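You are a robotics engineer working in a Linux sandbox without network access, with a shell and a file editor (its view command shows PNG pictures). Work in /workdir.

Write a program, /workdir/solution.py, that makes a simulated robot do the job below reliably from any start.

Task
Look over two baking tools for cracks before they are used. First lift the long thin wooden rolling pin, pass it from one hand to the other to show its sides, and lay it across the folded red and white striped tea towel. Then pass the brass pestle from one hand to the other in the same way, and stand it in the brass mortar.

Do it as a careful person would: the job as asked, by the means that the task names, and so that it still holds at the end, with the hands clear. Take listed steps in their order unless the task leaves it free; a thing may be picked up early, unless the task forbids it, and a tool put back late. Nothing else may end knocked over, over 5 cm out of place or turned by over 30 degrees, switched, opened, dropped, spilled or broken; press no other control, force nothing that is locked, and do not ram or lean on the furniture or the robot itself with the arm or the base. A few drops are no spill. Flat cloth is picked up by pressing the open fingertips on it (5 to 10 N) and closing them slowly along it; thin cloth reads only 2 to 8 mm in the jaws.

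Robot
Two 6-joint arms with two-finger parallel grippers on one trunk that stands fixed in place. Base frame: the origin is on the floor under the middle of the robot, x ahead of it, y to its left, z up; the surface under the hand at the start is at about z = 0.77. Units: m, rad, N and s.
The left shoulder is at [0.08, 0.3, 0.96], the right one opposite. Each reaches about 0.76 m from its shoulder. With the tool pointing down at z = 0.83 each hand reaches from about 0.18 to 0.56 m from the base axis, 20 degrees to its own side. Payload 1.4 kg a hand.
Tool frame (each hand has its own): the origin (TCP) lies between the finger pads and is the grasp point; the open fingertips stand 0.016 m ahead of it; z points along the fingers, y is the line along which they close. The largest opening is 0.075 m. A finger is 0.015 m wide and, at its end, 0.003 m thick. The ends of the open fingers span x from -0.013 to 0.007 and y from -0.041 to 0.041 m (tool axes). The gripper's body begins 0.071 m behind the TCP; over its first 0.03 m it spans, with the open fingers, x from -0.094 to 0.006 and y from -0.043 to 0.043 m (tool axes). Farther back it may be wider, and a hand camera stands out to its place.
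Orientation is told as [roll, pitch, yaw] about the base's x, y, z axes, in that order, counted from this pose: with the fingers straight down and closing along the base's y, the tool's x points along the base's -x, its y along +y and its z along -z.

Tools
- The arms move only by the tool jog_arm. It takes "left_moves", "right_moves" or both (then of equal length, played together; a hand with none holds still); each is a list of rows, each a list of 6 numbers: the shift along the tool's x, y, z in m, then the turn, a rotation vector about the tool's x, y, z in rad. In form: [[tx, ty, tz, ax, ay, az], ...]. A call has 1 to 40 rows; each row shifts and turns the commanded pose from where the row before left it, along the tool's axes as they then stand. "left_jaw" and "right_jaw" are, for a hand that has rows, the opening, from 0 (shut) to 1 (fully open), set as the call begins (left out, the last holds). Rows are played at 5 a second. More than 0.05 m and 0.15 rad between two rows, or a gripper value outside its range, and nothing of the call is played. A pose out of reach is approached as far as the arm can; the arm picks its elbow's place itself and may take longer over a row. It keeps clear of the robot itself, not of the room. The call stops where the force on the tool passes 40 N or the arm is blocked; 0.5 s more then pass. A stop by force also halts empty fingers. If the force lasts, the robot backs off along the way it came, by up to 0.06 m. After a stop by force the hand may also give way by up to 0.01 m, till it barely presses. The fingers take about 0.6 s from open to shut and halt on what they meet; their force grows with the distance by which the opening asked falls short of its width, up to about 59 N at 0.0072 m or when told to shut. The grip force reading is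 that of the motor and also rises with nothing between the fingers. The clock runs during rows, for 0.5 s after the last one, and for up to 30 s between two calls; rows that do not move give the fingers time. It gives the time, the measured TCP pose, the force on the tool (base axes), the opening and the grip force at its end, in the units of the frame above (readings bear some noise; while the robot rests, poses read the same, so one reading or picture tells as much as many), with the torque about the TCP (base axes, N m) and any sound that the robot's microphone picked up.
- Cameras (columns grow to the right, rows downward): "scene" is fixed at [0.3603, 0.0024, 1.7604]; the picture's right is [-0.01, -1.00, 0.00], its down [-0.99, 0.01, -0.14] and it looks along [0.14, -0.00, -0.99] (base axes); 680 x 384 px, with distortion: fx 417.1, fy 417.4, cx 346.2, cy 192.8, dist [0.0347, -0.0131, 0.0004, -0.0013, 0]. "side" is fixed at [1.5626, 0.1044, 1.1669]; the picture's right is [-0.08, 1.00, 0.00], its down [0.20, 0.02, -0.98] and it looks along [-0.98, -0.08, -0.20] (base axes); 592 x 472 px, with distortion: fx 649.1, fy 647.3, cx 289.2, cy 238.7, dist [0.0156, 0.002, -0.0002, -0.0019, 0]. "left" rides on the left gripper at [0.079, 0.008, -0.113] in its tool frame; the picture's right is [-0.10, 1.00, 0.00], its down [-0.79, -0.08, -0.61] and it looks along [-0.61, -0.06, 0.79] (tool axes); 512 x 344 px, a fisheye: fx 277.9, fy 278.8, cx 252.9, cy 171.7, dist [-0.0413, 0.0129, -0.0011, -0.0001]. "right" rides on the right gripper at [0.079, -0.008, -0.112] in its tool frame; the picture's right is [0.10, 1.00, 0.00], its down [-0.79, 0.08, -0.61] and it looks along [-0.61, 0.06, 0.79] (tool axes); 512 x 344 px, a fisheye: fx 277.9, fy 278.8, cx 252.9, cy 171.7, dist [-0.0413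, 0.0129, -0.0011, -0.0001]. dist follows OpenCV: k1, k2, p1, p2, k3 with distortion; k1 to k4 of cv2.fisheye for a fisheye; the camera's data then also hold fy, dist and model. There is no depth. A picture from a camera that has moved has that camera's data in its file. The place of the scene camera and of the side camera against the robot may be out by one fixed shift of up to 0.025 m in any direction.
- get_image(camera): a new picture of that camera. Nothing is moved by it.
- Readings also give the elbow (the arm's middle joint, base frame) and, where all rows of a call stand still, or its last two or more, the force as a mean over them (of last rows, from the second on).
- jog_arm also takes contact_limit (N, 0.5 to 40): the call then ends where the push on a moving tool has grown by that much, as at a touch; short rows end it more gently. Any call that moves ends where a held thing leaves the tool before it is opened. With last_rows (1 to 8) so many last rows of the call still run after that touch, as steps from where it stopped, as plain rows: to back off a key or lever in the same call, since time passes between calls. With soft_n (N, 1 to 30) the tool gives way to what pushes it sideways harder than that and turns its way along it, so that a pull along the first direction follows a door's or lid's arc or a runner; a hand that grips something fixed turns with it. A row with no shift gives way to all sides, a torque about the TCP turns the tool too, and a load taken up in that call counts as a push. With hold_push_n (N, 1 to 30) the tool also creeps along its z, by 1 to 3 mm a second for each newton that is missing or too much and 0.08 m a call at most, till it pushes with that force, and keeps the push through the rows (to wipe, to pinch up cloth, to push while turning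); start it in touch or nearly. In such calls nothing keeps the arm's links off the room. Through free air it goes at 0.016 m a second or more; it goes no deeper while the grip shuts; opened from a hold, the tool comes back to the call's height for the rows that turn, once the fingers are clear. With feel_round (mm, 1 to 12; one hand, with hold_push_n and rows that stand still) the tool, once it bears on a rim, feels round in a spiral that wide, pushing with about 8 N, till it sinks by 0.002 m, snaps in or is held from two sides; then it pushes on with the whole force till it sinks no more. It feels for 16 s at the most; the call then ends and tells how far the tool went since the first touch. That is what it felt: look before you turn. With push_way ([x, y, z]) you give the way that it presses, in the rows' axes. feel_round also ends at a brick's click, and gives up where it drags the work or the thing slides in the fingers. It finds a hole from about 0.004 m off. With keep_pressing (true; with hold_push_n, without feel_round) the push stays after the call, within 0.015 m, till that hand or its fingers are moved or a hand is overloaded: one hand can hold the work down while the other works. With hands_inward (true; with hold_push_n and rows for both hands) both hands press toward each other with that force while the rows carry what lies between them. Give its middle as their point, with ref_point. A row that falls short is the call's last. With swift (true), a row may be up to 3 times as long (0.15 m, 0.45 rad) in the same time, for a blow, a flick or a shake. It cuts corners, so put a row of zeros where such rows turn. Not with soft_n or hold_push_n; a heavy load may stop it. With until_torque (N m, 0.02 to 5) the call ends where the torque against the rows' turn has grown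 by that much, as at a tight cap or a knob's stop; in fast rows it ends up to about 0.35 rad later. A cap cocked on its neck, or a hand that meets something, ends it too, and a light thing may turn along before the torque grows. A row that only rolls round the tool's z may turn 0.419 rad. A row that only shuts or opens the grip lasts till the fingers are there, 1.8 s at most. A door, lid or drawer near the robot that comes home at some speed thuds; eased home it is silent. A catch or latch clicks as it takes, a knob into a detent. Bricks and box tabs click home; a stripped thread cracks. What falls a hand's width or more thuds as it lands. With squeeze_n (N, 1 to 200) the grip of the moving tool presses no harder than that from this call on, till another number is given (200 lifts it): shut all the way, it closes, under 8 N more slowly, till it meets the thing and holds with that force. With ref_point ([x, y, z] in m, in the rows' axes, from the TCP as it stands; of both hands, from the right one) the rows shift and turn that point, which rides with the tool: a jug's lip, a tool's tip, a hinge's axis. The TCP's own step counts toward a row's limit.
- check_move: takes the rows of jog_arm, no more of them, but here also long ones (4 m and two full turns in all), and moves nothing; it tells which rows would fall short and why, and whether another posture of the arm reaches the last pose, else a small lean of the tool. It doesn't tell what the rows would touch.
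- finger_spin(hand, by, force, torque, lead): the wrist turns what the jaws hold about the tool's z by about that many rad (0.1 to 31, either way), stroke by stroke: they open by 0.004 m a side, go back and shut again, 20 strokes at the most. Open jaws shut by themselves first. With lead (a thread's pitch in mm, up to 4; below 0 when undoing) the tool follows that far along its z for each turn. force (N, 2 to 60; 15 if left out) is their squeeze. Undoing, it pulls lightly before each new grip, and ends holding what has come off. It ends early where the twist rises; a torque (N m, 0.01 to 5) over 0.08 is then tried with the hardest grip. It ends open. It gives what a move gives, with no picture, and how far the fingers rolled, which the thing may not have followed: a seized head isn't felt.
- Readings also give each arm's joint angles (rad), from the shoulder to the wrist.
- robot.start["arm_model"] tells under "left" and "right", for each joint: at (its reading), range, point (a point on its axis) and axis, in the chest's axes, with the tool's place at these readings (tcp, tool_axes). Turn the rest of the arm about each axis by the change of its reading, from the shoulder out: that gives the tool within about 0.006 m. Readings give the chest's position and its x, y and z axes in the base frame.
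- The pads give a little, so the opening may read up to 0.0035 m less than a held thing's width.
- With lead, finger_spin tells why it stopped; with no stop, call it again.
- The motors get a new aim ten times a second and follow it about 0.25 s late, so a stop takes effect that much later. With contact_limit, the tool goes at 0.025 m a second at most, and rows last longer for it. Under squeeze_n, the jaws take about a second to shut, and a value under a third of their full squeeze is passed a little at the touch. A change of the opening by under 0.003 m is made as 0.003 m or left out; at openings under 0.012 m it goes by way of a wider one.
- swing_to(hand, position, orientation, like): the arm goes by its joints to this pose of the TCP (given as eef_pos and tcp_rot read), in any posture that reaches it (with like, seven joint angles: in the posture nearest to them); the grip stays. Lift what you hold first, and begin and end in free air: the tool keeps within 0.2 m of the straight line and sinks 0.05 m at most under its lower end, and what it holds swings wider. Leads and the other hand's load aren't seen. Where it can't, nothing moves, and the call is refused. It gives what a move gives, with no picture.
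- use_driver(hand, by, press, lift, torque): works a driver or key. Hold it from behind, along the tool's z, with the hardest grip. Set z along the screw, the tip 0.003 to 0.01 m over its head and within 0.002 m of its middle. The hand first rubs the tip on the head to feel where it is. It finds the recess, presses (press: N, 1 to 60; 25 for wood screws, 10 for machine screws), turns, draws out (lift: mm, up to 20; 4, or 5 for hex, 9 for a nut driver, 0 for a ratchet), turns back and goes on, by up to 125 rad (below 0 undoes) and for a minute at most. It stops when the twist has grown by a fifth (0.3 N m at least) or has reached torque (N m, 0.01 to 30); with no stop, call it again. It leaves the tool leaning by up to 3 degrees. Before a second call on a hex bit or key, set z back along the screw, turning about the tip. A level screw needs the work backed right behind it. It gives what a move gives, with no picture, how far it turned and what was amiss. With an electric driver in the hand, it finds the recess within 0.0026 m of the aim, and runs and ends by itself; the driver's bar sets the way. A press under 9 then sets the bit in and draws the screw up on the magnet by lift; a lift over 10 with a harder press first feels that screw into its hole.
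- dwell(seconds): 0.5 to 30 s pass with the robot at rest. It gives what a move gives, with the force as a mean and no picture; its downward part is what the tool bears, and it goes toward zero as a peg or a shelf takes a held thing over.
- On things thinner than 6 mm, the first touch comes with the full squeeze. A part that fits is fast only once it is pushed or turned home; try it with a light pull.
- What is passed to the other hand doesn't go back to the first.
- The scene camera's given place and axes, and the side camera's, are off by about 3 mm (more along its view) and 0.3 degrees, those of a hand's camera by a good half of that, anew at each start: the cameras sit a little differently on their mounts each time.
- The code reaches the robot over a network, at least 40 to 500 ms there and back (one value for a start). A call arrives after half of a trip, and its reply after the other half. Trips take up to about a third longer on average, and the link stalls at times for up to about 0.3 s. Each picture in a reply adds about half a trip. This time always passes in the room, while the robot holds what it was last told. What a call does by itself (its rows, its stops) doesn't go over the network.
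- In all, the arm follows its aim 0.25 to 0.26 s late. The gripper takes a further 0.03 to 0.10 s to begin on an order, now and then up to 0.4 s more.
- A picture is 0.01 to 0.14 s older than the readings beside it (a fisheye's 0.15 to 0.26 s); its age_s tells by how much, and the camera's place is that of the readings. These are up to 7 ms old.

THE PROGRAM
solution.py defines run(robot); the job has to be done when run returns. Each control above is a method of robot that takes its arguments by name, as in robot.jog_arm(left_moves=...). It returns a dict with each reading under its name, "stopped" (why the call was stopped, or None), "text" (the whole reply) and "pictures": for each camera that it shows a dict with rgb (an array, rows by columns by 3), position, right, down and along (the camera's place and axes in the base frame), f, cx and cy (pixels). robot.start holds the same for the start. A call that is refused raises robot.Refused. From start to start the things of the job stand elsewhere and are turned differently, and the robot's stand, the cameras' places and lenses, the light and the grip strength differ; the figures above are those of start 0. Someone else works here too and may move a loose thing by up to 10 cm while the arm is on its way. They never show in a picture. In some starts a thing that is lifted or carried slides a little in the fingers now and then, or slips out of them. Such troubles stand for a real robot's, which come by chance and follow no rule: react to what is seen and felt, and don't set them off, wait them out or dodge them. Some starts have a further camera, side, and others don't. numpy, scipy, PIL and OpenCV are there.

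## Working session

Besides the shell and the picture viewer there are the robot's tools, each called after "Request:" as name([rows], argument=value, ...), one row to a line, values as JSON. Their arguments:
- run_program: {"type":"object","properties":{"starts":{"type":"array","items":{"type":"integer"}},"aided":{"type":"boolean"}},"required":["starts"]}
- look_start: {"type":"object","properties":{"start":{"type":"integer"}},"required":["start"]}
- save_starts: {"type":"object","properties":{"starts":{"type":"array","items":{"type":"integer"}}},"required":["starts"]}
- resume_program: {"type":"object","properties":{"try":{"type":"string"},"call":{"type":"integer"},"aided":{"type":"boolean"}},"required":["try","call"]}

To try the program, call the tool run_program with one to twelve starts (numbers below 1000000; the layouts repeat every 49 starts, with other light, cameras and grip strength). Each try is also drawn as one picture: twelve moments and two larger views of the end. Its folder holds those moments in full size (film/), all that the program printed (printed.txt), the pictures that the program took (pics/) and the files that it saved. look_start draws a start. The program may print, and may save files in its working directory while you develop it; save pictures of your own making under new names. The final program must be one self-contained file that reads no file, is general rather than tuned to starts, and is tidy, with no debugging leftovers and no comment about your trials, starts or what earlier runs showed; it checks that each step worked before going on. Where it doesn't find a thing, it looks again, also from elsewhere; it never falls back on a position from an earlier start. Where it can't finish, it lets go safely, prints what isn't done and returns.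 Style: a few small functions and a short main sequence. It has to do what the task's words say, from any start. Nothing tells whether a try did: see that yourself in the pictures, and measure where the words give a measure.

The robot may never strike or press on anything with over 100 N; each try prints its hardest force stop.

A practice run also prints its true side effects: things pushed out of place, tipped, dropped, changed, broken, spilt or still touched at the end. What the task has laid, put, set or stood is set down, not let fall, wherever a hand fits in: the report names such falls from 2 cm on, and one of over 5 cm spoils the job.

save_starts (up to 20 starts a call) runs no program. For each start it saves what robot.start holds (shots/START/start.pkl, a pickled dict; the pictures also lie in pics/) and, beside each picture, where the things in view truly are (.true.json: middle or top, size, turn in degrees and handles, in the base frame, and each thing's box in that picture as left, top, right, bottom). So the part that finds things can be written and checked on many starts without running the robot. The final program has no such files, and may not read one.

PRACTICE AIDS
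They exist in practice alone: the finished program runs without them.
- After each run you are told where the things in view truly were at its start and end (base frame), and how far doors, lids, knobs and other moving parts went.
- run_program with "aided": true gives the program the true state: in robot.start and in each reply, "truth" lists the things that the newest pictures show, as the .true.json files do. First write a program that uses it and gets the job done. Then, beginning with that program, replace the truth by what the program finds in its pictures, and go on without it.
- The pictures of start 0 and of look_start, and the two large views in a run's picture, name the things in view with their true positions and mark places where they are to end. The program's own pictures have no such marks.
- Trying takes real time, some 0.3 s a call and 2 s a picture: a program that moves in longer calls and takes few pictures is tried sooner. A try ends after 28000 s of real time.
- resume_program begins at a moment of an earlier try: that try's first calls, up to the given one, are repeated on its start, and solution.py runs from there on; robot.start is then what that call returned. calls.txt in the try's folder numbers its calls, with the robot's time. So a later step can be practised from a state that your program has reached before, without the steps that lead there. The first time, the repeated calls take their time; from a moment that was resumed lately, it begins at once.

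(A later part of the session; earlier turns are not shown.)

```bash
cd /workdir; sed -n 830,1210p solution.py
```

```text
    if shape is PESTLE:
        return plan_put(table, arm, shape, *standing_in(table, arm), grip)
    return plan_put(table, arm, shape, *lying_at(table, arm, shape, np.r_[table.poses[TOWEL][0][:2], TOWEL_TOP], 0.025), grip)


def plan_meeting(table, giver, grip):
    """Joints of the giver and the taker at which the taker gets this grip, low over the table."""
    taker, (shape, given) = giver.other, giver.load

    def trial(x, y, z, heading, slope, giver_roll, taker_roll):
        pose = vector(x, y, z), unit(level(heading) + np.tan(slope)[:, None] * UP)
        around = frame(pose[1], UP)
        tools = [holding(held, pose, apply(around, vector(0.0, np.sin(roll), np.cos(roll))))
                 for held, roll in ((given, giver_roll), (grip, taker_roll))]
        giving, taking = giver.reach(*tools[0]), taker.reach(*tools[1])
        waiting = taker.reach(tools[1][0] - 0.07 * tools[1][1][..., 2], tools[1][1])
        fits = np.all([((q > LIMITS[0]) & (q < LIMITS[1])).all(1) for q in (giving, taking, waiting)], 0)
        cost, mine = np.full(len(x), np.inf), giver.balls(giving[fits], OPENING)
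        cost[fits] = (strain(table, giver, giving[fits], giver.gap, giver.load)
                      + strain(table, taker, taking[fits], OPENING, (shape, grip), mine)
                      + strain(table, taker, waiting[fits], OPENING, None, mine))
        cost += (travel_cost(giver, giving) + travel_cost(taker, taking) + ((z - 0.9) / 0.04) ** 2
                 + table.hazard(pose[0]) + 2 * np.cos(giver_roll - taker_roll) ** 4)
        return cost, giving, taking

    cost, giving, taking = cheapest(trial, [(0.35, 0.65), (-0.2, 0.2), (0.88, 1.05), (-4, 4), (-0.6, 1.2),
                                            (-2.2, 2.2), (-2.2, 2.2)], 4000, 6)
    if cost > BLOCKED:
        raise NoWay(f"the hands cannot meet at the {shape.name}")
    return giving, taking


def plan_watch(table, arm, point, along):
    """Joints from which the hand camera sees a point between the fingers, best along a given line."""
    gaze = unit(UP - 0.5 * AHEAD)

    def trial(distance, heading, slope):
        look = unit(level(heading) - slope[:, None] * UP)
        axes = frame(look, -UP) @ frame(gaze, AHEAD).T
        joints = arm.reach(point - distance[:, None] * look - axes @ CAMERA, axes)
        return (3 * strain(table, arm, joints, JAWS, None, arm.other.body() + [0, 0, 0, 0.04]) + travel_cost(arm, joints)
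                + ((distance - 0.38) / 0.05) ** 2 + ((slope - 0.55) / 0.3) ** 2 - 4 * abs(level(heading) @ along)), joints

    cost, joints = cheapest(trial, [(0.3, 0.6), (-2, 2), (0.3, 1.2)], 600)
    return joints if cost < BLOCKED else arm.joints


# Stations, leans and ways of the grips with which a rod is first lifted, and last set down. A rod
# that is held off its balance has to lie nearly square in the pads, or it swings.
LIFTING_GRIPS = {PIN: [(-0.17, 0.17), (-0.4, 0.8), (-1, 1)], PESTLE: [(-0.05, 0.018), (-0.2, 1.1), (-1, 1)]}
PUTTING_GRIPS = {PIN: [(0.085, 0.14), (-0.35, 0.55), (-1, 1)], PESTLE: [(0.028, 0.042), (-0.3, 0.1), (1, 1)]}


# ---------------------------------------------------------------- moving and looking

PARKED = np.array([0.495, -0.179, 2.024, 1.057, 0.368, 0.973])
FRICTION = np.array([0.004, 0.01, 0.012, 0.006, 0.005, 0.004])
STILL = [0.0] * 6


class Work:
    """The robot, with what is known of its arms and the table."""

    def __init__(self, robot):
        self.robot, self.table, self.receivers = robot, Table(), {}
        self.arms = left, right = Arm("left", robot.start), Arm("right", robot.start)
        left.other, right.other = right, left
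        self.lattice = find_lattice(View(robot.start["pictures"]["scene"]))
        for arm in self.arms:
            self.view(arm.hand, robot.start)

    def holder(self):
        return next((arm for arm in self.arms if arm.load), None)

    def call(self, **arguments):
        """Jog the arms, and see that they were not stopped and still hold their load."""
        try:
            reply = self.robot.jog_arm(**arguments)
        except self.robot.Refused as refusal:
            raise Trouble(refusal)
        trouble = reply["stopped"]
        for arm in self.arms:
            arm.read(reply)
            if arm.load and (arm.gap < 0.008 or f"({arm.hand} hand): the held thing left" in reply["text"]):
                trouble, arm.load = f"the {arm.load[0].name} slipped out of the {arm.hand} hand", None
            if reply["stopped"] or (arm.hand + "_moves" in arguments and "as far as the arm can" in reply["text"]):
                arm.aim = arm.joints + 0.6 * arm.sag(arm.joints)
        if trouble:
            raise Trouble(trouble)

    def jog(self, arm, path, speed=1.0, gap=None):
        """Command the arm along a joint path, easing in and out."""
        def rows_along(joints):
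            places, axes = arm.as_read(joints)
            return np.c_[apply(back(axes[:-1]), np.diff(places, axis=0)), twist(back(axes[:-1]) @ axes[1:])]

        path = np.vstack([arm.aim, np.clip(path, *LIMITS)])
        rows = rows_along(path)
        steps = np.max([length(rows[:, :3]) / 0.04, length(rows[:, 3:]) / 0.12, abs(np.diff(path, axis=0)).max(1) / 0.13], 0)
        marks = np.r_[0, np.cumsum(steps + 1e-6)] / speed
        count = np.arange(int(marks[-1]) + 4)
        pace = np.minimum(np.minimum((count + 1) / 2, (count[::-1] + 1) / 5), 1)
        times = np.r_[0, np.cumsum(pace)] / pace.sum() * marks[-1]
        rows = rows_along(vector(*[np.interp(times, marks, column) for column in path.T])).tolist() + [STILL]
        arm.aim, jaw = path[-1], {} if gap is None else {arm.hand + "_jaw": gap / JAWS}
        for first in range(0, len(rows), 40):
            self.call(**{arm.hand + "_moves": rows[first:first + 40]}, **jaw)

    def follow(self, arm, path, speed=1.0, gap=None):
        """Follow a joint path, aiming ahead by the joints' friction and the sag under the load."""
        lead = FRICTION * np.tanh(np.gradient(path, axis=0) * len(path) / 0.03)
        self.jog(arm, path + lead + arm.sag(path), speed * (0.75 if arm.load else 1), gap)

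    def travel(self, arm, goal, gap=None):
        if abs(goal - arm.joints).max() > 0.03 or gap:
            self.follow(arm, plan_route(self.table, arm, goal), gap=gap)

    def park(self, arm):
        self.travel(arm, PARKED * [arm.side, 1, 1, 1, arm.side, arm.side], JAWS)

    def slide(self, arm, goal, tolerance=0.004, speed=0.5):
        """Take the tool straight to where the joints `goal` have it, and make up what it lags."""
        (start, begin), (end, finish) = arm.tool(), arm.tool(goal)
        if length(end - start) > 0.015 or length(twist(finish @ begin.T)) > 0.06:
            t = np.linspace(0, 1, 9)[:, None]
            path = arm.reach(start + t * (end - start), spin(t * twist(finish @ begin.T)) @ begin)
            self.follow(arm, np.where(np.isfinite(path), path, arm.joints + t * (goal - arm.joints)), speed)
        for _ in range(3):
            lag = length(end - arm.tool()[0])
            if lag < tolerance and length(twist(finish @ arm.tool()[1].T)) < 6 * tolerance:
                return
            self.jog(arm, arm.aim + (goal - arm.joints) * 0.015 / max(lag, 0.015), speed)
        if length(end - arm.tool()[0]) > 0.008 + 2 * tolerance:
            raise Trouble(f"the {arm.hand} hand is held up")

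    def jaws(self, arm, gap):
        self.call(**{arm.hand + "_moves": [STILL] * 5, arm.hand + "_jaw": gap / JAWS})

    def withdraw(self, arm, distance=0.09):
        self.slide(arm, plan_way(self.table, arm, arm.joints, arm.gap, arm.load, distance), 0.025)

    def view(self, camera, reply=None):
        """A picture from its true place, with the arms masked; a hand's also corrects its arm."""
        view = View((reply or self.robot.get_image(camera=camera))["pictures"][camera])
        for arm in self.arms:
            if arm.hand == camera:
                (read, read_axes), (place, axes) = arm.as_read(arm.joints), arm.tool()
                view.carry(read, place - read, axes @ read_axes.T)
                fix = self.lattice and register(view, self.lattice, place, arm.play)
                view.anchored, arm.play = bool(fix), np.clip(arm.play * (0.5 if fix else 1.3), 0.005, 0.015)
                if fix:
                    shift, turn, covariance = fix
                    view.carry(place, shift, turn)
                    arm.learn(place + shift, turn @ axes, covariance)
        view.hidden |= view.covered(np.vstack([arm.balls(arm.joints, arm.gap) for arm in self.arms]) + [0, 0, 0, 0.003])
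        return view

    def look(self, *arms):
        """Views from above and from these hands, as far as their places are sure."""
        return [view for view in map(self.view, [arm.hand for arm in arms] + ["scene"]) if view.anchored][::-1]

    def find(self, views, shapes):
        """Find these things anew; returns those that are not to be seen."""
        poses, missing = self.table.poses, []
        for shape in shapes:
            pose = locate(shape, views, poses, poses.get(shape), self.table.edge > -0.02)
            if pose is None:
                missing.append(shape)
            else:
                poses[shape] = pose
        return missing

    def make_room(self):
        """Draw each hand back from whatever it is close to, and park the empty ones."""
        for arm in sorted(self.arms, key=lambda arm: arm.load is not None):
            if not arm.load and arm.gap < OPENING - 0.005:
                self.jaws(arm, OPENING)
            if min(self.table.room(arm.body()).min(), apart(arm.body(), arm.other.body()).min()) < 0.02:
                self.withdraw(arm, 0.07)
            if not arm.load:
                self.park(arm)

    def survey(self):
        """Find the things and each hand's true place, if need be from further places, and chart
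        the table. With a load in hand, only its place has to be found."""
        self.make_room()
        self.lattice = self.lattice or find_lattice(self.view("scene"))
        if not self.lattice:
            raise Trouble("the tablecloth is not to be seen")
        views, holder = self.look(*self.arms), self.holder()
        if not holder:
            self.table.chart_top(views, self.lattice)
        missing = self.find(views, [PLACES[holder.load[0]]] if holder else [TOWEL, MORTAR, PIN, PESTLE])
        for ahead, aside in ((0.65, 0.05), (0.45, 0.0), (0.6, 0.3)):
            for arm in self.arms:
                if (missing or not arm.fixes) and arm is not holder:
                    self.travel(arm, plan_watch(self.table, arm, np.array([ahead, aside * arm.side, TABLE]), AHEAD))
                    missing = self.find(self.look(arm), missing)
                    self.park(arm)
        if holder:
            check_grip(self, holder, views)
        if missing:
            raise NoWay(f"the {missing[0].name} is not to be seen")
        if not holder:
            self.table.chart_clutter(views[0].place)


# ---------------------------------------------------------------- the steps

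def check_grip(work, arm, views):
    """See how the rod really lies in the fingers."""
    shape, before = arm.load
    arm.load = shape, find_held(shape, before, arm.tool(), views, work.table.poses) or before


def check_place(work, shape, views):
    """See that a resting thing is still in its place; returns how far it is off."""
    poses, before = work.table.poses, work.table.poses[shape]
    if work.find(views, [shape]) or length(poses[shape][0] - before[0]) > 0.025:
        raise Trouble(f"the {shape.name} is no longer where it was")
    return length(poses[shape][0] - before[0])


def approach(work, arm, plan, look):
    """Wait short of the planned joints and look, until the plan holds; returns its joints."""
    moved = np.inf
    for _ in range(5):
        cost, goal = plan()[:2]
        if cost > BLOCKED:
            raise NoWay(f"the place is out of the {arm.hand} hand's reach")
        short = plan_way(work.table, arm, goal, arm.gap if arm.load else OPENING, arm.load, 0.09)
        if moved < 0.015 and abs(short - arm.joints).max() < 0.35:
            work.slide(arm, short, 0.008)
            return goal
        work.travel(arm, short, None if arm.load else OPENING)
        moved = look()
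    raise Trouble("the things keep moving")


def clasp(work, arm, shape, pose):
    work.jaws(arm, 0.0)
    if not 0.012 < arm.gap < 0.034:
        work.jaws(arm, OPENING)
        raise Trouble(f"the {arm.hand} hand missed the {shape.name}")
    arm.load = shape, between_pads(in_hand(pose, arm.tool()))


def choose_grasp(work, shape):
    """The arm and the grips for lifting a rod. One that has been passed stays with its receiver."""
    table, rest, receiver = work.table, work.table.without(shape), work.receivers.get(shape)
    for grips in ([PUTTING_GRIPS[shape]] if shape is PESTLE else []) + [LIFTING_GRIPS[shape]]:
        if receiver and plan_take(table, receiver, shape, *grips)[0] + plan_goal(rest, receiver, shape)[0] < BLOCKED:
            return receiver, grips
    work.receivers.pop(shape, None)
    return min(work.arms, key=lambda arm: plan_take(table, arm, shape, *grips)[0] + plan_goal(rest, arm.other, shape)[0]), grips


def lift(work, shape):
    arm, grips = choose_grasp(work, shape)
    goal = approach(work, arm, lambda: plan_take(work.table, arm, shape, *grips),
                    lambda: check_place(work, shape, work.look(arm)))
    work.slide(arm, goal, 0.0025)
    clasp(work, arm, shape, work.table.poses[shape])
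    del work.table.poses[shape]
    work.withdraw(arm, 0.11)


def hand_over(work, giver):
    table, taker, (shape, (middle, axis)) = work.table, giver.other, giver.load
    if shape is PIN and middle @ axis < 0:
        giver.load = shape, (middle, -axis)
    grip = plan_goal(table, taker, shape)[2]
    giving, taking = plan_meeting(table, giver, grip)
    work.travel(giver, giving)

    def short_by(distance):
        place, axes = holding(grip, carried(giver.load[1], giver.tool()), taker.tool(taking)[1][:, 2])
        joints = taker.reach(place - distance * axes[:, 2], axes)
        if strain(table, taker, joints[None], OPENING, None, giver.body())[0] > BLOCKED:
            raise NoWay(f"the {taker.hand} hand cannot get at the {shape.name}")
        return joints

    work.travel(taker, short_by(0.07), OPENING)
    views = work.look(giver, taker)
    work.find(views, [MORTAR])
    check_grip(work, giver, views)
    work.slide(taker, short_by(0.06), 0.006)
    work.slide(taker, short_by(0.0), 0.003)
    clasp(work, taker, shape, carried(giver.load[1], giver.tool()))
    giver.load, work.receivers[shape] = None, taker
    work.jaws(giver, OPENING)
    work.withdraw(giver, 0.08)
    work.park(giver)


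def touch_down(work, arm, goal):
    """Stop just above the goal, then let the arm slacken so that the support takes the weight."""
    place, axes = arm.tool(goal)
    rise = arm.reach(place + 0.005 * UP, axes) - goal
    work.slide(arm, goal + rise, 0.003)
    work.jog(arm, goal - 1.4 * rise, 0.1)


def release(work, arm):
    shape, grip = arm.load
    work.table.poses[shape], arm.load = carried(grip, arm.tool()), None
    work.jaws(arm, OPENING)
    work.withdraw(arm)


def lay_aside(work, arm):
    """Lay the load on a free part of the table."""
    work.make_room()
    check_grip(work, arm, work.look(*work.arms))
    (shape, grip), table = arm.load, work.table
    centre = np.array([0.5, 0.1 * arm.side, TABLE])
    plan = plan_put(table, arm, shape, *lying_at(table, arm, shape, centre, 0.25, 0.7), grip)
    touch_down(work, arm, approach(work, arm, lambda: plan, lambda: 0.0))
    release(work, arm)


def put(work, arm):
    shape, target, table, watcher = arm.load[0], PLACES[arm.load[0]], work.table, arm.other

    def watch():
        point, before = (table.poses[target][0] + carried(arm.load[1], arm.tool())[0]) / 2, arm.load[1]
        work.travel(watcher, plan_watch(table, watcher, point, arm.tool()[1][:, 1]), JAWS)
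        views = work.look(arm, watcher)
        check_grip(work, arm, views)
        shift, (middle, axis) = check_place(work, target, views), arm.load[1]
        if shape is PIN:  # A pin that has sagged in the pads turns level again as the towel takes it.
            arm.load = shape, (middle + (middle @ axis) * (before[1] - axis), before[1])
        return max(shift, length(arm.load[1][0] - before[0]))

    touch_down(work, arm, approach(work, arm, lambda: plan_goal(table, arm, shape, arm.load[1]), watch))
    check_place(work, target, work.look(watcher))
    release(work, arm)


def undone(work):
    """The tools that have not yet been passed and put in their places."""
    poses = work.table.poses
    placed = {PIN: PIN in poses and TOWEL in poses and on_towel(poses[PIN][0], poses[TOWEL], 0.035),
              PESTLE: PESTLE in poses and poses[PESTLE][1][2] > 0.6}
    return [shape for shape in placed if not (placed[shape] and shape in work.receivers)]


def attempt(step, *arguments):
    try:
        return step(*arguments)
    except (Trouble, ValueError) as trouble:
        print("Trouble:", trouble)


def advance(work):
    """Look round and take the next tool as far as it will go; returns whether all is done."""
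    try:
        work.survey()
        if not work.holder():
            if not undone(work):
                return True
            lift(work, undone(work)[0])
        if work.holder() is not work.receivers.get(work.holder().load[0]):
            hand_over(work, work.holder())
        put(work, work.holder())
    except NoWay as trouble:
        print("Trouble:", trouble)
        if work.holder():
            lay_aside(work, work.holder())


def run(robot):
    work = Work(robot)
    if any(attempt(advance, work) for _ in range(12)):
        return
    if work.holder():
        attempt(lay_aside, work, work.holder())
    attempt(work.survey)
    for shape in undone(work):
        print(f"Not done: the {shape.name} has not been passed over and put in its place.")
```

```bash
cd /workdir; cat tools/build.py; tail -c 200 src/c_see.py | cat -A | tail -4; head -3 src/d_plan.py
```

```text
import sys
src=''.join(open('/workdir/src/'+f).read() for f in ('a_head.py','b_kin.py','c_see.py','d_plan.py','e_act.py'))
open('/workdir/tools/sol.py','w').write(src)
if len(sys.argv)>1: open('/workdir/solution.py','w').write(src+(open('/workdir/tools/devtail.py').read() if sys.argv[1]=='dev' else ''))
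        if any(merit > 0.8 for _, merit in fits):$
            break$
    pose, merit = max(fits, key=lambda found: found[1], default=(None, 0.0))$
    return pose if merit > SEEN else None$
# ---------------------------------------------------------------- planning

TRUNK = [([0.08, 0, 0.868], [0.12, 0.42, 0.028]), ([0, 0, 1.2], [0.06, 0.06, 0.5])]
```

```bash
cd /workdir; printf '\n\n' >> src/c_see.py; python tools/build.py final; grep -n -B3 "^# -----" solution.py | cut -c1-100; python -m py_compile solution.py && echo ok; python -m pyflakes solution.py 2>/dev/null; cp -r src src_026; cp solution.py solution_026.py
```

```text
49-    """A step cannot be planned as things are."""
50-
51-
52:# ---------------------------------------------------------------- geometry
--
145-    return vector(*np.moveaxis(centres, -1, 0), np.interp(stations, shape.s, shape.r))
146-
147-
148:# ---------------------------------------------------------------- the arms
--
250-            self.other.error[6:] = place - self.as_read(self.joints)[0]
251-
252-
253:# ---------------------------------------------------------------- pictures
--
354-    return points[..., 0] + 1j * points[..., 1]
355-
356-
357:# ---------------------------------------------------------------- the tablecloth
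--
449-    return np.logical_and(alike, plain).any(0)
450-
451-
452:# ---------------------------------------------------------------- finding things
--
615-    return pose if merit > SEEN else None
616-
617-
618:# ---------------------------------------------------------------- planning
--
882-PUTTING_GRIPS = {PIN: [(0.085, 0.14), (-0.35, 0.55), (-1, 1)], PESTLE: [(0.028, 0.042), (-0.3, 0
883-
884-
885:# ---------------------------------------------------------------- moving and looking
--
1036-            self.table.chart_clutter(views[0].place)
1037-
1038-
1039:# ---------------------------------------------------------------- the steps
ok
```

Request:
run_program(starts=[10000,10001,10002,10003,10004,10005,10006,10007,10008,10009,10010,10011])

```text
start 10000: the program ran to its end; ended at 306 s after 103 calls; force stops 0; side effects: none; picture: runs/026_start10000/film.png
truly, at the start (base frame, m): thin rolling pin middle [0.48, 0.039, 0.781], turned -133.0 degrees; folded tea towel middle [0.66, -0.07, 0.778], turned -173.0 degrees; brass pestle middle [0.432, 0.135, 0.784], turned 135.0 degrees; brass mortar middle [0.536, 0.21, 0.808], turned 135.0 degrees; tea glass middle [0.382, 0.382, 0.813], turned 135.0 degrees; garlic clove middle [0.521, 0.324, 0.777], turned -105.0 degrees; tea glass middle [0.304, 0.431, 0.813], turned 135.0 degrees; garlic clove middle [0.546, 0.3, 0.777], turned -125.0 degrees; garlic clove middle [0.571, 0.276, 0.777], turned -145.0 degrees; juice jug middle [0.53, 0.461, 0.815], turned -165.0 degrees; pomegranate half middle [0.438, 0.566, 0.792], turned 135.0 degrees; tea saucer middle [0.219, 0.516, 0.778], turned 169.0 degrees; ground coffee pot middle [0.693, 0.382, 0.795], turned -45.0 degrees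; pomegranate half middle [0.368, 0.615, 0.792], turned 135.0 degrees; pomegranate half middle [0.509, 0.622, 0.792], turned 135.0 degrees; pomegranate half middle [0.435, 0.668, 0.792], turned 135.0 degrees
truly, at the end (base frame, m): thin rolling pin middle [0.48, 0.039, 0.781], turned -133.0 degrees; folded tea towel middle [0.66, -0.07, 0.778], turned -173.0 degrees; brass pestle middle [0.432, 0.135, 0.784], turned 135.0 degrees; brass mortar middle [0.536, 0.21, 0.808], turned 135.0 degrees; tea glass middle [0.304, 0.431, 0.813], turned 135.0 degrees; tea glass middle [0.382, 0.382, 0.813], turned 135.0 degrees; tea saucer middle [0.219, 0.516, 0.778], turned 169.0 degrees; pomegranate half middle [0.438, 0.566, 0.792], turned 135.0 degrees; pomegranate half middle [0.368, 0.615, 0.792], turned 135.0 degrees; juice jug middle [0.53, 0.461, 0.815], turned -165.0 degrees; garlic clove middle [0.521, 0.324, 0.777], turned -105.0 degrees; coffee cup middle [0.118, 0.591, 0.796], turned -165.0 degrees; garlic clove middle [0.546, 0.3, 0.777], turned -125.0 degrees; walnut middle [0.247, 0.686, 0.785], turned -150.0 degrees; pomegranate half middle [0.435, 0.668, 0.792], turned 135.0 degrees; garlic clove middle [0.571, 0.276, 0.777], turned -145.0 degrees
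Trouble: the rolling pin is no longer where it was
Trouble: the rolling pin is no longer where it was
Trouble: the rolling pin is no longer where it was
Trouble: the rolling pin is no longer where it was
Trouble: the rolling pin is no longer where it was
Trouble: the rolling pin is no longer where it was
Trouble: the rolling pin is no longer where it was
Trouble: the rolling pin is no longer where it was
Trouble: the rolling pin is no longer where it was
Trouble: the rolling pin is no longer where it was
Trouble: the rolling pin is no longer where it was
Trouble: the rolling pin is no longer where it was
Not done: the rolling pin has not been passed over and put in its place.
Not done: the pestle has not been passed over and put in its place.

start 10001: the program ran to its end; ended at 202 s after 84 calls; force stops 0; side effects: none; picture: runs/026_start10001/film.png
truly, at the start (base frame, m): thin rolling pin middle [0.501, -0.006, 0.781], turned 45.0 degrees; folded tea towel middle [0.508, -0.219, 0.778], turned 105.0 degrees; brass pestle middle [0.665, 0.028, 0.784], turned 45.0 degrees; brass mortar middle [0.714, -0.165, 0.808], turned 134.0 degrees; side stand middle [3.98, 1.533, 0.36], turned -45.0 degrees; paste bowl middle [0.53, -0.53, 0.795], turned 45.0 degrees; bean pot middle [0.686, -0.431, 0.8], turned 45.0 degrees; sponge middle [0.233, -0.587, 0.786]; red pepper middle [0.368, -0.642, 0.789], turned 50.0 degrees; red pepper middle [0.402, -0.676, 0.789], turned 47.0 degrees; small steel bowl middle [0.785, -0.332, 0.79], turned 45.0 degrees; red pepper middle [0.314, -0.696, 0.789], turned 44.0 degrees; enamel tray middle [0.375, -0.703, 0.78], turned 45.0 degrees; tea spoon middle [0.7, -0.573, 0.772], turned 45.0 degrees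; red pepper middle [0.435, -0.711, 0.789], turned 47.0 degrees; red pepper middle [0.349, -0.728, 0.789], turned 44.0 degrees
truly, at the end (base frame, m): thin rolling pin middle [0.503, -0.214, 0.797], turned 103.0 degrees; folded tea towel middle [0.508, -0.219, 0.778], turned 105.0 degrees; brass pestle middle [0.711, -0.165, 0.865], turned -16.0 degrees; brass mortar middle [0.714, -0.165, 0.808], turned 134.0 degrees; side stand middle [3.98, 1.533, 0.36], turned -45.0 degrees; sponge middle [0.233, -0.587, 0.786]; red pepper middle [0.368, -0.642, 0.789], turned 50.0 degrees; paste bowl middle [0.53, -0.53, 0.795], turned 45.0 degrees; red pepper middle [0.402, -0.676, 0.789], turned 47.0 degrees; red pepper middle [0.314, -0.696, 0.789], turned 44.0 degrees; enamel tray middle [0.375, -0.703, 0.78], turned 45.0 degrees; red pepper middle [0.349, -0.728, 0.789], turned 44.0 degrees; red pepper middle [0.435, -0.711, 0.789], turned 47.0 degrees; red pepper middle [0.383, -0.762, 0.789], turned 39.0 degrees; bean pot middle [0.686, -0.431, 0.8], turned 45.0 degrees

start 10002: the program ran to its end; ended at 199 s after 83 calls; force stops 0; side effects: none; picture: runs/026_start10002/film.png
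truly, at the start (base frame, m): thin rolling pin middle [0.538, -0.052, 0.781], turned 122.0 degrees; folded tea towel middle [0.467, -0.264, 0.778], turned -114.0 degrees; brass pestle middle [0.7, 0.063, 0.784], turned 45.0 degrees; brass mortar middle [0.776, -0.041, 0.808], turned 45.0 degrees; side stand middle [4.015, 1.568, 0.36], turned -45.0 degrees; paste bowl middle [0.566, -0.495, 0.795], turned 45.0 degrees; sponge middle [0.269, -0.552, 0.786]; red pepper middle [0.403, -0.607, 0.789], turned 50.0 degrees; bean pot middle [0.721, -0.396, 0.8], turned 45.0 degrees; red pepper middle [0.437, -0.64, 0.789], turned 47.0 degrees; red pepper middle [0.349, -0.66, 0.789], turned 44.0 degrees; enamel tray middle [0.41, -0.668, 0.78], turned 45.0 degrees; red pepper middle [0.47, -0.675, 0.789], turned 47.0 degrees; red pepper middle [0.385, -0.693, 0.789], turned 44.0 degrees; tea spoon middle [0.735, -0.538, 0.772], turned 45.0 degrees; small steel bowl middle [0.82, -0.297, 0.79], turned 45.0 degrees
truly, at the end (base frame, m): thin rolling pin middle [0.464, -0.26, 0.797], turned -25.0 degrees; folded tea towel middle [0.467, -0.264, 0.778], turned -114.0 degrees; brass pestle middle [0.743, -0.045, 0.848], turned -40.0 degrees; brass mortar middle [0.776, -0.041, 0.808], turned 45.0 degrees; side stand middle [4.015, 1.568, 0.36], turned -45.0 degrees; sponge middle [0.269, -0.552, 0.786]; red pepper middle [0.403, -0.607, 0.789], turned 50.0 degrees; red pepper middle [0.349, -0.66, 0.789], turned 44.0 degrees; red pepper middle [0.437, -0.64, 0.789], turned 47.0 degrees; paste bowl middle [0.566, -0.495, 0.795], turned 45.0 degrees; enamel tray middle [0.41, -0.668, 0.78], turned 45.0 degrees; red pepper middle [0.385, -0.693, 0.789], turned 44.0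 degrees; red pepper middle [0.47, -0.675, 0.789], turned 47.0 degrees; red pepper middle [0.419, -0.727, 0.789], turned 39.0 degrees

start 10003: the program ran to its end; ended at 188 s after 77 calls; force stops 0; side effects: none; picture: runs/026_start10003/film.png
truly, at the start (base frame, m): thin rolling pin middle [0.399, 0.144, 0.781], turned 0.0 degrees; folded tea towel middle [0.543, -0.176, 0.778], turned 23.0 degrees; brass pestle middle [0.45, 0.24, 0.784], turned 90.0 degrees; brass mortar middle [0.577, 0.22, 0.808], turned 90.0 degrees; tea glass middle [0.59, 0.45, 0.813], turned 90.0 degrees; garlic clove middle [0.648, 0.311, 0.777], turned -150.0 degrees; garlic clove middle [0.648, 0.276, 0.777], turned -170.0 degrees; garlic clove middle [0.649, 0.242, 0.777], turned 170.0 degrees; sponge middle [0.58, -0.5, 0.786]; tea glass middle [0.57, 0.54, 0.813], turned 90.0 degrees; red pepper middle [0.714, -0.444, 0.789], turned 95.0 degrees; paste bowl middle [0.75, -0.25, 0.795], turned 90.0 degrees; juice jug middle [0.751, 0.401, 0.815], turned 150.0 degrees; red pepper middle [0.714, -0.52, 0.789], turned 89.0 degrees; red pepper middle [0.762, -0.444, 0.789], turned 92.0 degrees; tea saucer middle [0.57, 0.66, 0.778], turned 124.0 degrees
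truly, at the end (base frame, m): thin rolling pin middle [0.539, -0.177, 0.797], turned -161.0 degrees; folded tea towel middle [0.543, -0.176, 0.778], turned 23.0 degrees; brass pestle middle [0.579, 0.22, 0.865], turned -35.0 degrees; brass mortar middle [0.577, 0.22, 0.808], turned 90.0 degrees; side stand middle [1.73, 3.648, 0.36], turned 0.0 degrees; tea glass middle [0.59, 0.45, 0.813], turned 90.0 degrees; tea glass middle [0.57, 0.54, 0.813], turned 90.0 degrees; sponge middle [0.58, -0.5, 0.786]; garlic clove middle [0.648, 0.311, 0.777], turned -150.0 degrees; garlic clove middle [0.648, 0.276, 0.777], turned -170.0 degrees; tea saucer middle [0.57, 0.66, 0.778], turned 124.0 degrees; garlic clove middle [0.649, 0.242, 0.777], turned 170.0 degrees

start 10004: the program ran to its end; ended at 209 s after 85 calls; force stops 0; side effects: none; picture: runs/026_start10004/film.png
truly, at the start (base frame, m): thin rolling pin middle [0.409, 0.042, 0.781], turned 50.0 degrees; folded tea towel middle [0.501, -0.246, 0.778], turned 53.0 degrees; brass pestle middle [0.594, 0.028, 0.784], turned 45.0 degrees; brass mortar middle [0.67, -0.076, 0.808], turned 45.0 degrees; side stand middle [3.909, 1.533, 0.36], turned -45.0 degrees; paste bowl middle [0.46, -0.53, 0.795], turned 45.0 degrees; bean pot middle [0.615, -0.431, 0.8], turned 45.0 degrees; small steel bowl middle [0.714, -0.332, 0.79], turned 45.0 degrees; red pepper middle [0.297, -0.642, 0.789], turned 50.0 degrees; tea spoon middle [0.629, -0.573, 0.772], turned 45.0 degrees; sponge middle [0.163, -0.587, 0.786]; red pepper middle [0.331, -0.676, 0.789], turned 47.0 degrees; garlic clove middle [0.736, -0.111, 0.777], turned 125.0 degrees; red pepper middle [0.364, -0.711, 0.789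], turned 47.0 degrees; enamel tray middle [0.304, -0.703, 0.78], turned 45.0 degrees; red pepper middle [0.243, -0.696, 0.789], turned 44.0 degrees
truly, at the end (base frame, m): thin rolling pin middle [0.494, -0.243, 0.797], turned -39.0 degrees; folded tea towel middle [0.501, -0.246, 0.778], turned 53.0 degrees; brass pestle middle [0.669, -0.075, 0.865], turned -26.0 degrees; brass mortar middle [0.67, -0.076, 0.808], turned 45.0 degrees; side stand middle [3.909, 1.533, 0.36], turned -45.0 degrees; paste bowl middle [0.46, -0.53, 0.795], turned 45.0 degrees; sponge middle [0.163, -0.587, 0.786]; red pepper middle [0.297, -0.642, 0.789], turned 50.0 degrees; red pepper middle [0.331, -0.676, 0.789], turned 47.0 degrees; red pepper middle [0.243, -0.696, 0.789], turned 44.0 degrees; bean pot middle [0.615, -0.431, 0.8], turned 45.0 degrees; enamel tray middle [0.304, -0.703, 0.78], turned 45.0 degrees; red pepper middle [0.364, -0.711, 0.789], turned 47.0 degrees; red pepper middle [0.278, -0.728, 0.789], turned 44.0 degrees; red pepper middle [0.313, -0.762, 0.789], turned 39.0 degrees; tea spoon middle [0.629, -0.573, 0.772], turned 45.0 degrees

start 10005: the program ran to its end; ended at 202 s after 81 calls; force stops 0; side effects: none; picture: runs/026_start10005/film.png
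truly, at the start (base frame, m): thin rolling pin middle [0.492, 0.017, 0.781], turned 43.0 degrees; folded tea towel middle [0.549, -0.19, 0.778], turned -49.0 degrees; brass pestle middle [0.665, 0.028, 0.784], turned 45.0 degrees; brass mortar middle [0.741, -0.076, 0.808], turned 45.0 degrees; side stand middle [3.98, 1.533, 0.36], turned -45.0 degrees; paste bowl middle [0.53, -0.53, 0.795], turned 45.0 degrees; bean pot middle [0.686, -0.431, 0.8], turned 45.0 degrees; sponge middle [0.233, -0.587, 0.786]; red pepper middle [0.368, -0.642, 0.789], turned 50.0 degrees; red pepper middle [0.402, -0.676, 0.789], turned 47.0 degrees; small steel bowl middle [0.785, -0.332, 0.79], turned 45.0 degrees; red pepper middle [0.314, -0.696, 0.789], turned 44.0 degrees; enamel tray middle [0.375, -0.703, 0.78], turned 45.0 degrees; red pepper middle [0.435, -0.711, 0.789], turned 47.0 degrees; tea spoon middle [0.7, -0.573, 0.772], turned 45.0 degrees; red pepper middle [0.349, -0.728, 0.789], turned 44.0 degrees
truly, at the end (base frame, m): thin rolling pin middle [0.546, -0.185, 0.797], turned -51.0 degrees; folded tea towel middle [0.549, -0.19, 0.778], turned -49.0 degrees; brass pestle middle [0.743, -0.077, 0.865], turned -53.0 degrees; brass mortar middle [0.741, -0.076, 0.808], turned 45.0 degrees; side stand middle [3.98, 1.533, 0.36], turned -45.0 degrees; sponge middle [0.233, -0.587, 0.786]; red pepper middle [0.368, -0.642, 0.789], turned 50.0 degrees; paste bowl middle [0.53, -0.53, 0.795], turned 45.0 degrees; red pepper middle [0.402, -0.676, 0.789], turned 47.0 degrees; red pepper middle [0.314, -0.696, 0.789], turned 44.0 degrees; enamel tray middle [0.375, -0.703, 0.78], turned 45.0 degrees; red pepper middle [0.349, -0.728, 0.789], turned 44.0 degrees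; red pepper middle [0.435, -0.711, 0.789], turned 47.0 degrees; red pepper middle [0.383, -0.762, 0.789], turned 39.0 degrees; bean pot middle [0.686, -0.431, 0.8], turned 45.0 degrees

start 10006: the program ran to its end; ended at 225 s after 99 calls; force stops 0; side effects: none; picture: runs/026_start10006/film.png
truly, at the start (base frame, m): thin rolling pin middle [0.515, 0.04, 0.781], turned 44.0 degrees; folded tea towel middle [0.464, -0.266, 0.778], turned -169.0 degrees; brass pestle middle [0.665, 0.028, 0.784], turned 45.0 degrees; brass mortar middle [0.653, -0.128, 0.808], turned -15.0 degrees; side stand middle [3.98, 1.533, 0.36], turned -45.0 degrees; paste bowl middle [0.53, -0.53, 0.795], turned 45.0 degrees; bean pot middle [0.686, -0.431, 0.8], turned 45.0 degrees; sponge middle [0.233, -0.587, 0.786]; red pepper middle [0.368, -0.642, 0.789], turned 50.0 degrees; red pepper middle [0.402, -0.676, 0.789], turned 47.0 degrees; small steel bowl middle [0.785, -0.332, 0.79], turned 45.0 degrees; red pepper middle [0.314, -0.696, 0.789], turned 44.0 degrees; enamel tray middle [0.375, -0.703, 0.78], turned 45.0 degrees; red pepper middle [0.435, -0.711, 0.789], turned 47.0 degrees; tea spoon middle [0.7, -0.573, 0.772], turned 45.0 degrees; red pepper middle [0.349, -0.728, 0.789], turned 44.0 degrees
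truly, at the end (base frame, m): thin rolling pin middle [0.462, -0.259, 0.797], turned 118.0 degrees; folded tea towel middle [0.464, -0.266, 0.778], turned -168.0 degrees; brass pestle middle [0.65, -0.126, 0.865], turned -28.0 degrees; brass mortar middle [0.653, -0.128, 0.808], turned -15.0 degrees; side stand middle [3.98, 1.533, 0.36], turned -45.0 degrees; sponge middle [0.233, -0.587, 0.786]; red pepper middle [0.368, -0.642, 0.789], turned 50.0 degrees; paste bowl middle [0.53, -0.53, 0.795], turned 45.0 degrees; red pepper middle [0.402, -0.676, 0.789], turned 47.0 degrees; red pepper middle [0.314, -0.696, 0.789], turned 44.0 degrees; enamel tray middle [0.375, -0.703, 0.78], turned 45.0 degrees; red pepper middle [0.349, -0.728, 0.789], turned 44.0 degrees; red pepper middle [0.435, -0.711, 0.789], turned 47.0 degrees; red pepper middle [0.383, -0.762, 0.789], turned 39.0 degrees; bean pot middle [0.686, -0.431, 0.8], turned 45.0 degrees
Trouble: the rolling pin slipped out of the left hand

start 10007: the program ran to its end; ended at 210 s after 81 calls; force stops 0; side effects: none; picture: runs/026_start10007/film.png
truly, at the start (base frame, m): thin rolling pin middle [0.477, 0.059, 0.781], turned 41.0 degrees; folded tea towel middle [0.474, -0.281, 0.778], turned 165.0 degrees; brass pestle middle [0.665, 0.028, 0.784], turned 45.0 degrees; brass mortar middle [0.741, -0.076, 0.808], turned 45.0 degrees; side stand middle [3.98, 1.533, 0.36], turned -45.0 degrees; paste bowl middle [0.53, -0.53, 0.795], turned 45.0 degrees; bean pot middle [0.686, -0.431, 0.8], turned 45.0 degrees; sponge middle [0.233, -0.587, 0.786]; red pepper middle [0.368, -0.642, 0.789], turned 50.0 degrees; red pepper middle [0.402, -0.676, 0.789], turned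 47.0 degrees; small steel bowl middle [0.785, -0.332, 0.79], turned 45.0 degrees; red pepper middle [0.314, -0.696, 0.789], turned 44.0 degrees; enamel tray middle [0.375, -0.703, 0.78], turned 45.0 degrees; red pepper middle [0.435, -0.711, 0.789], turned 47.0 degrees; tea spoon middle [0.7, -0.573, 0.772], turned 45.0 degrees; red pepper middle [0.349, -0.728, 0.789], turned 44.0 degrees
truly, at the end (base frame, m): thin rolling pin middle [0.474, -0.278, 0.797], turned 80.0 degrees; folded tea towel middle [0.474, -0.281, 0.778], turned 165.0 degrees; brass pestle middle [0.741, -0.077, 0.865], turned -32.0 degrees; brass mortar middle [0.741, -0.076, 0.808], turned 45.0 degrees; side stand middle [3.98, 1.533, 0.36], turned -45.0 degrees; sponge middle [0.233, -0.587, 0.786]; red pepper middle [0.368, -0.642, 0.789], turned 50.0 degrees; paste bowl middle [0.53, -0.53, 0.795], turned 45.0 degrees; red pepper middle [0.402, -0.676, 0.789], turned 47.0 degrees; red pepper middle [0.314, -0.696, 0.789], turned 44.0 degrees; enamel tray middle [0.375, -0.703, 0.78], turned 45.0 degrees; red pepper middle [0.349, -0.728, 0.789], turned 44.0 degrees; red pepper middle [0.435, -0.711, 0.789], turned 47.0 degrees; red pepper middle [0.383, -0.762, 0.789], turned 39.0 degrees; bean pot middle [0.686, -0.431, 0.8], turned 45.0 degrees

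start 10008: the program ran to its end; ended at 195 s after 80 calls; force stops 0; side effects: none; picture: runs/026_start10008/film.png
truly, at the start (base frame, m): thin rolling pin middle [0.421, 0.071, 0.781], turned -142.0 degrees; folded tea towel middle [0.458, -0.202, 0.778], turned 49.0 degrees; brass pestle middle [0.594, 0.028, 0.784], turned 45.0 degrees; brass mortar middle [0.666, -0.173, 0.808], turned -98.0 degrees; side stand middle [3.909, 1.533, 0.36], turned -45.0 degrees; paste bowl middle [0.46, -0.53, 0.795], turned 45.0 degrees; bean pot middle [0.615, -0.431, 0.8], turned 45.0 degrees; small steel bowl middle [0.714, -0.332, 0.79], turned 45.0 degrees; red pepper middle [0.297, -0.642, 0.789], turned 50.0 degrees; tea spoon middle [0.629, -0.573, 0.772], turned 45.0 degrees; sponge middle [0.163, -0.587, 0.786]; red pepper middle [0.331, -0.676, 0.789], turned 47.0 degrees; garlic clove middle [0.736, -0.111, 0.777], turned 125.0 degrees; red pepper middle [0.364, -0.711, 0.789], turned 47.0 degrees; enamel tray middle [0.304, -0.703, 0.78], turned 45.0 degrees; red pepper middle [0.243, -0.696, 0.789], turned 44.0 degrees
truly, at the end (base frame, m): thin rolling pin middle [0.461, -0.201, 0.797], turned 130.0 degrees; folded tea towel middle [0.458, -0.202, 0.778], turned 49.0 degrees; brass pestle middle [0.667, -0.177, 0.865], turned -80.0 degrees; brass mortar middle [0.666, -0.173, 0.808], turned -98.0 degrees; side stand middle [3.909, 1.533, 0.36], turned -45.0 degrees; paste bowl middle [0.46, -0.53, 0.795], turned 45.0 degrees; sponge middle [0.163, -0.587, 0.786]; red pepper middle [0.297, -0.642, 0.789], turned 50.0 degrees; red pepper middle [0.331, -0.676, 0.789], turned 47.0 degrees; red pepper middle [0.243, -0.696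, 0.789], turned 44.0 degrees; enamel tray middle [0.304, -0.703, 0.78], turned 45.0 degrees; bean pot middle [0.615, -0.431, 0.8], turned 45.0 degrees; red pepper middle [0.364, -0.711, 0.789], turned 47.0 degrees; red pepper middle [0.278, -0.728, 0.789], turned 44.0 degrees; red pepper middle [0.313, -0.762, 0.789], turned 39.0 degrees; tea spoon middle [0.629, -0.573, 0.772], turned 45.0 degrees
truly, parts that move: coffee mill crank turns from 0 (shut) to 360 (open) degrees: -0 at the start, -0 to -0 on the way, -0 at the end

start 10009: the program ran to its end; ended at 199 s after 82 calls; force stops 0; side effects: none; picture: runs/026_start10009/film.png
truly, at the start (base frame, m): thin rolling pin middle [0.483, -0.142, 0.781], turned 123.0 degrees; folded tea towel middle [0.697, 0.017, 0.778], turned -96.0 degrees; brass pestle middle [0.432, 0.135, 0.784], turned 135.0 degrees; brass mortar middle [0.536, 0.21, 0.808], turned 135.0 degrees; side stand middle [-1.073, 3.449, 0.36], turned 45.0 degrees; tea glass middle [0.382, 0.382, 0.813], turned 135.0 degrees; garlic clove middle [0.521, 0.324, 0.777], turned -105.0 degrees; tea glass middle [0.304, 0.431, 0.813], turned 135.0 degrees; garlic clove middle [0.546, 0.3, 0.777], turned -125.0 degrees; garlic clove middle [0.571, 0.276, 0.777], turned -145.0 degrees; juice jug middle [0.53, 0.461, 0.815], turned -165.0 degrees; pomegranate half middle [0.438, 0.566, 0.792], turned 135.0 degrees; tea saucer middle [0.219, 0.516, 0.778], turned 169.0 degrees; ground coffee pot middle [0.693, 0.382, 0.795], turned -45.0 degrees; pomegranate half middle [0.368, 0.615, 0.792], turned 135.0 degrees; pomegranate half middle [0.509, 0.622, 0.792], turned 135.0 degrees
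truly, at the end (base frame, m): thin rolling pin middle [0.684, 0.011, 0.797], turned 172.0 degrees; folded tea towel middle [0.697, 0.017, 0.778], turned -96.0 degrees; brass pestle middle [0.532, 0.208, 0.865], turned 64.0 degrees; brass mortar middle [0.536, 0.21, 0.808], turned 135.0 degrees; side stand middle [-1.073, 3.449, 0.36], turned 45.0 degrees; tea glass middle [0.304, 0.431, 0.813], turned 135.0 degrees; tea glass middle [0.382, 0.382, 0.813], turned 135.0 degrees; tea saucer middle [0.219, 0.516, 0.778], turned 169.0 degrees; pomegranate half middle [0.438, 0.566, 0.792], turned 135.0 degrees; pomegranate half middle [0.368, 0.615, 0.792], turned 135.0 degrees; juice jug middle [0.53, 0.461, 0.815], turned -165.0 degrees; garlic clove middle [0.521, 0.324, 0.777], turned -105.0 degrees; coffee cup middle [0.118, 0.591, 0.796], turned -165.0 degrees; garlic clove middle [0.546, 0.3, 0.777], turned -125.0 degrees; walnut middle [0.247, 0.686, 0.785], turned -150.0 degrees; pomegranate half middle [0.435, 0.668, 0.792], turned 135.0 degrees

start 10010: the program ran to its end; ended at 197 s after 82 calls; force stops 0; side effects: none; picture: runs/026_start10010/film.png
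truly, at the start (base frame, m): thin rolling pin middle [0.536, -0.13, 0.781], turned -26.0 degrees; folded tea towel middle [0.671, 0.026, 0.778], turned 34.0 degrees; brass pestle middle [0.432, 0.135, 0.784], turned 135.0 degrees; brass mortar middle [0.536, 0.21, 0.808], turned 135.0 degrees; tea glass middle [0.382, 0.382, 0.813], turned 135.0 degrees; garlic clove middle [0.521, 0.324, 0.777], turned -105.0 degrees; tea glass middle [0.304, 0.431, 0.813], turned 135.0 degrees; garlic clove middle [0.546, 0.3, 0.777], turned -125.0 degrees; garlic clove middle [0.571, 0.276, 0.777], turned -145.0 degrees; juice jug middle [0.53, 0.461, 0.815], turned -165.0 degrees; pomegranate half middle [0.438, 0.566, 0.792], turned 135.0 degrees; tea saucer middle [0.219, 0.516, 0.778], turned 169.0 degrees; ground coffee pot middle [0.693, 0.382, 0.795], turned -45.0 degrees; pomegranate half middle [0.368, 0.615, 0.792], turned 135.0 degrees; pomegranate half middle [0.509, 0.622, 0.792], turned 135.0 degrees; pomegranate half middle [0.435, 0.668, 0.792], turned 135.0 degrees
truly, at the end (base frame, m): thin rolling pin middle [0.666, 0.025, 0.797], turned -149.0 degrees; folded tea towel middle [0.671, 0.026, 0.778], turned 34.0 degrees; brass pestle middle [0.531, 0.211, 0.865], turned 56.0 degrees; brass mortar middle [0.536, 0.21, 0.808], turned 135.0 degrees; tea glass middle [0.304, 0.431, 0.813], turned 135.0 degrees; tea glass middle [0.382, 0.382, 0.813], turned 135.0 degrees; tea saucer middle [0.219, 0.516, 0.778], turned 169.0 degrees; pomegranate half middle [0.438, 0.566, 0.792], turned 135.0 degrees; pomegranate half middle [0.368, 0.615, 0.792], turned 135.0 degrees; juice jug middle [0.53, 0.461, 0.815], turned -165.0 degrees; garlic clove middle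 [0.521, 0.324, 0.777], turned -105.0 degrees; coffee cup middle [0.118, 0.591, 0.796], turned -165.0 degrees; garlic clove middle [0.546, 0.3, 0.777], turned -125.0 degrees; walnut middle [0.247, 0.686, 0.785], turned -150.0 degrees; pomegranate half middle [0.435, 0.668, 0.792], turned 135.0 degrees; pomegranate half middle [0.509, 0.622, 0.792], turned 135.0 degrees

start 10011: the program ran to its end; ended at 236 s after 80 calls; force stops 0; side effects: none; picture: runs/026_start10011/film.png
truly, at the start (base frame, m): thin rolling pin middle [0.536, 0.03, 0.781], turned 45.0 degrees; folded tea towel middle [0.479, -0.263, 0.778], turned -165.0 degrees; brass pestle middle [0.701, 0.063, 0.784], turned 45.0 degrees; brass mortar middle [0.776, -0.041, 0.808], turned 45.0 degrees; side stand middle [4.015, 1.568, 0.36], turned -45.0 degrees; paste bowl middle [0.566, -0.495, 0.795], turned 45.0 degrees; sponge middle [0.269, -0.552, 0.786]; red pepper middle [0.403, -0.607, 0.789], turned 50.0 degrees; bean pot middle [0.721, -0.396, 0.8], turned 45.0 degrees; red pepper middle [0.437, -0.64, 0.789], turned 47.0 degrees; red pepper middle [0.349, -0.66, 0.789], turned 44.0 degrees; enamel tray middle [0.41, -0.668, 0.78], turned 45.0 degrees; red pepper middle [0.47, -0.675, 0.789], turned 47.0 degrees; red pepper middle [0.385, -0.693, 0.789], turned 44.0 degrees; tea spoon middle [0.735, -0.538, 0.772], turned 45.0 degrees; small steel bowl middle [0.82, -0.297, 0.79], turned 45.0 degrees
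truly, at the end (base frame, m): thin rolling pin middle [0.475, -0.262, 0.797], turned 93.0 degrees; folded tea towel middle [0.479, -0.263, 0.778], turned -165.0 degrees; brass pestle middle [0.775, -0.043, 0.865], turned -35.0 degrees; brass mortar middle [0.776, -0.041, 0.808], turned 45.0 degrees; side stand middle [4.015, 1.568, 0.36], turned -45.0 degrees; sponge middle [0.269, -0.552, 0.786]; red pepper middle [0.403, -0.607, 0.789], turned 50.0 degrees; red pepper middle [0.349, -0.66, 0.789], turned 44.0 degrees; red pepper middle [0.437, -0.64, 0.789], turned 47.0 degrees; paste bowl middle [0.566, -0.495, 0.795], turned 45.0 degrees; enamel tray middle [0.41, -0.668, 0.78], turned 45.0 degrees; red pepper middle [0.385, -0.693, 0.789], turned 44.0 degrees; red pepper middle [0.47, -0.675, 0.789], turned 47.0 degrees; red pepper middle [0.419, -0.727, 0.789], turned 39.0 degrees
```

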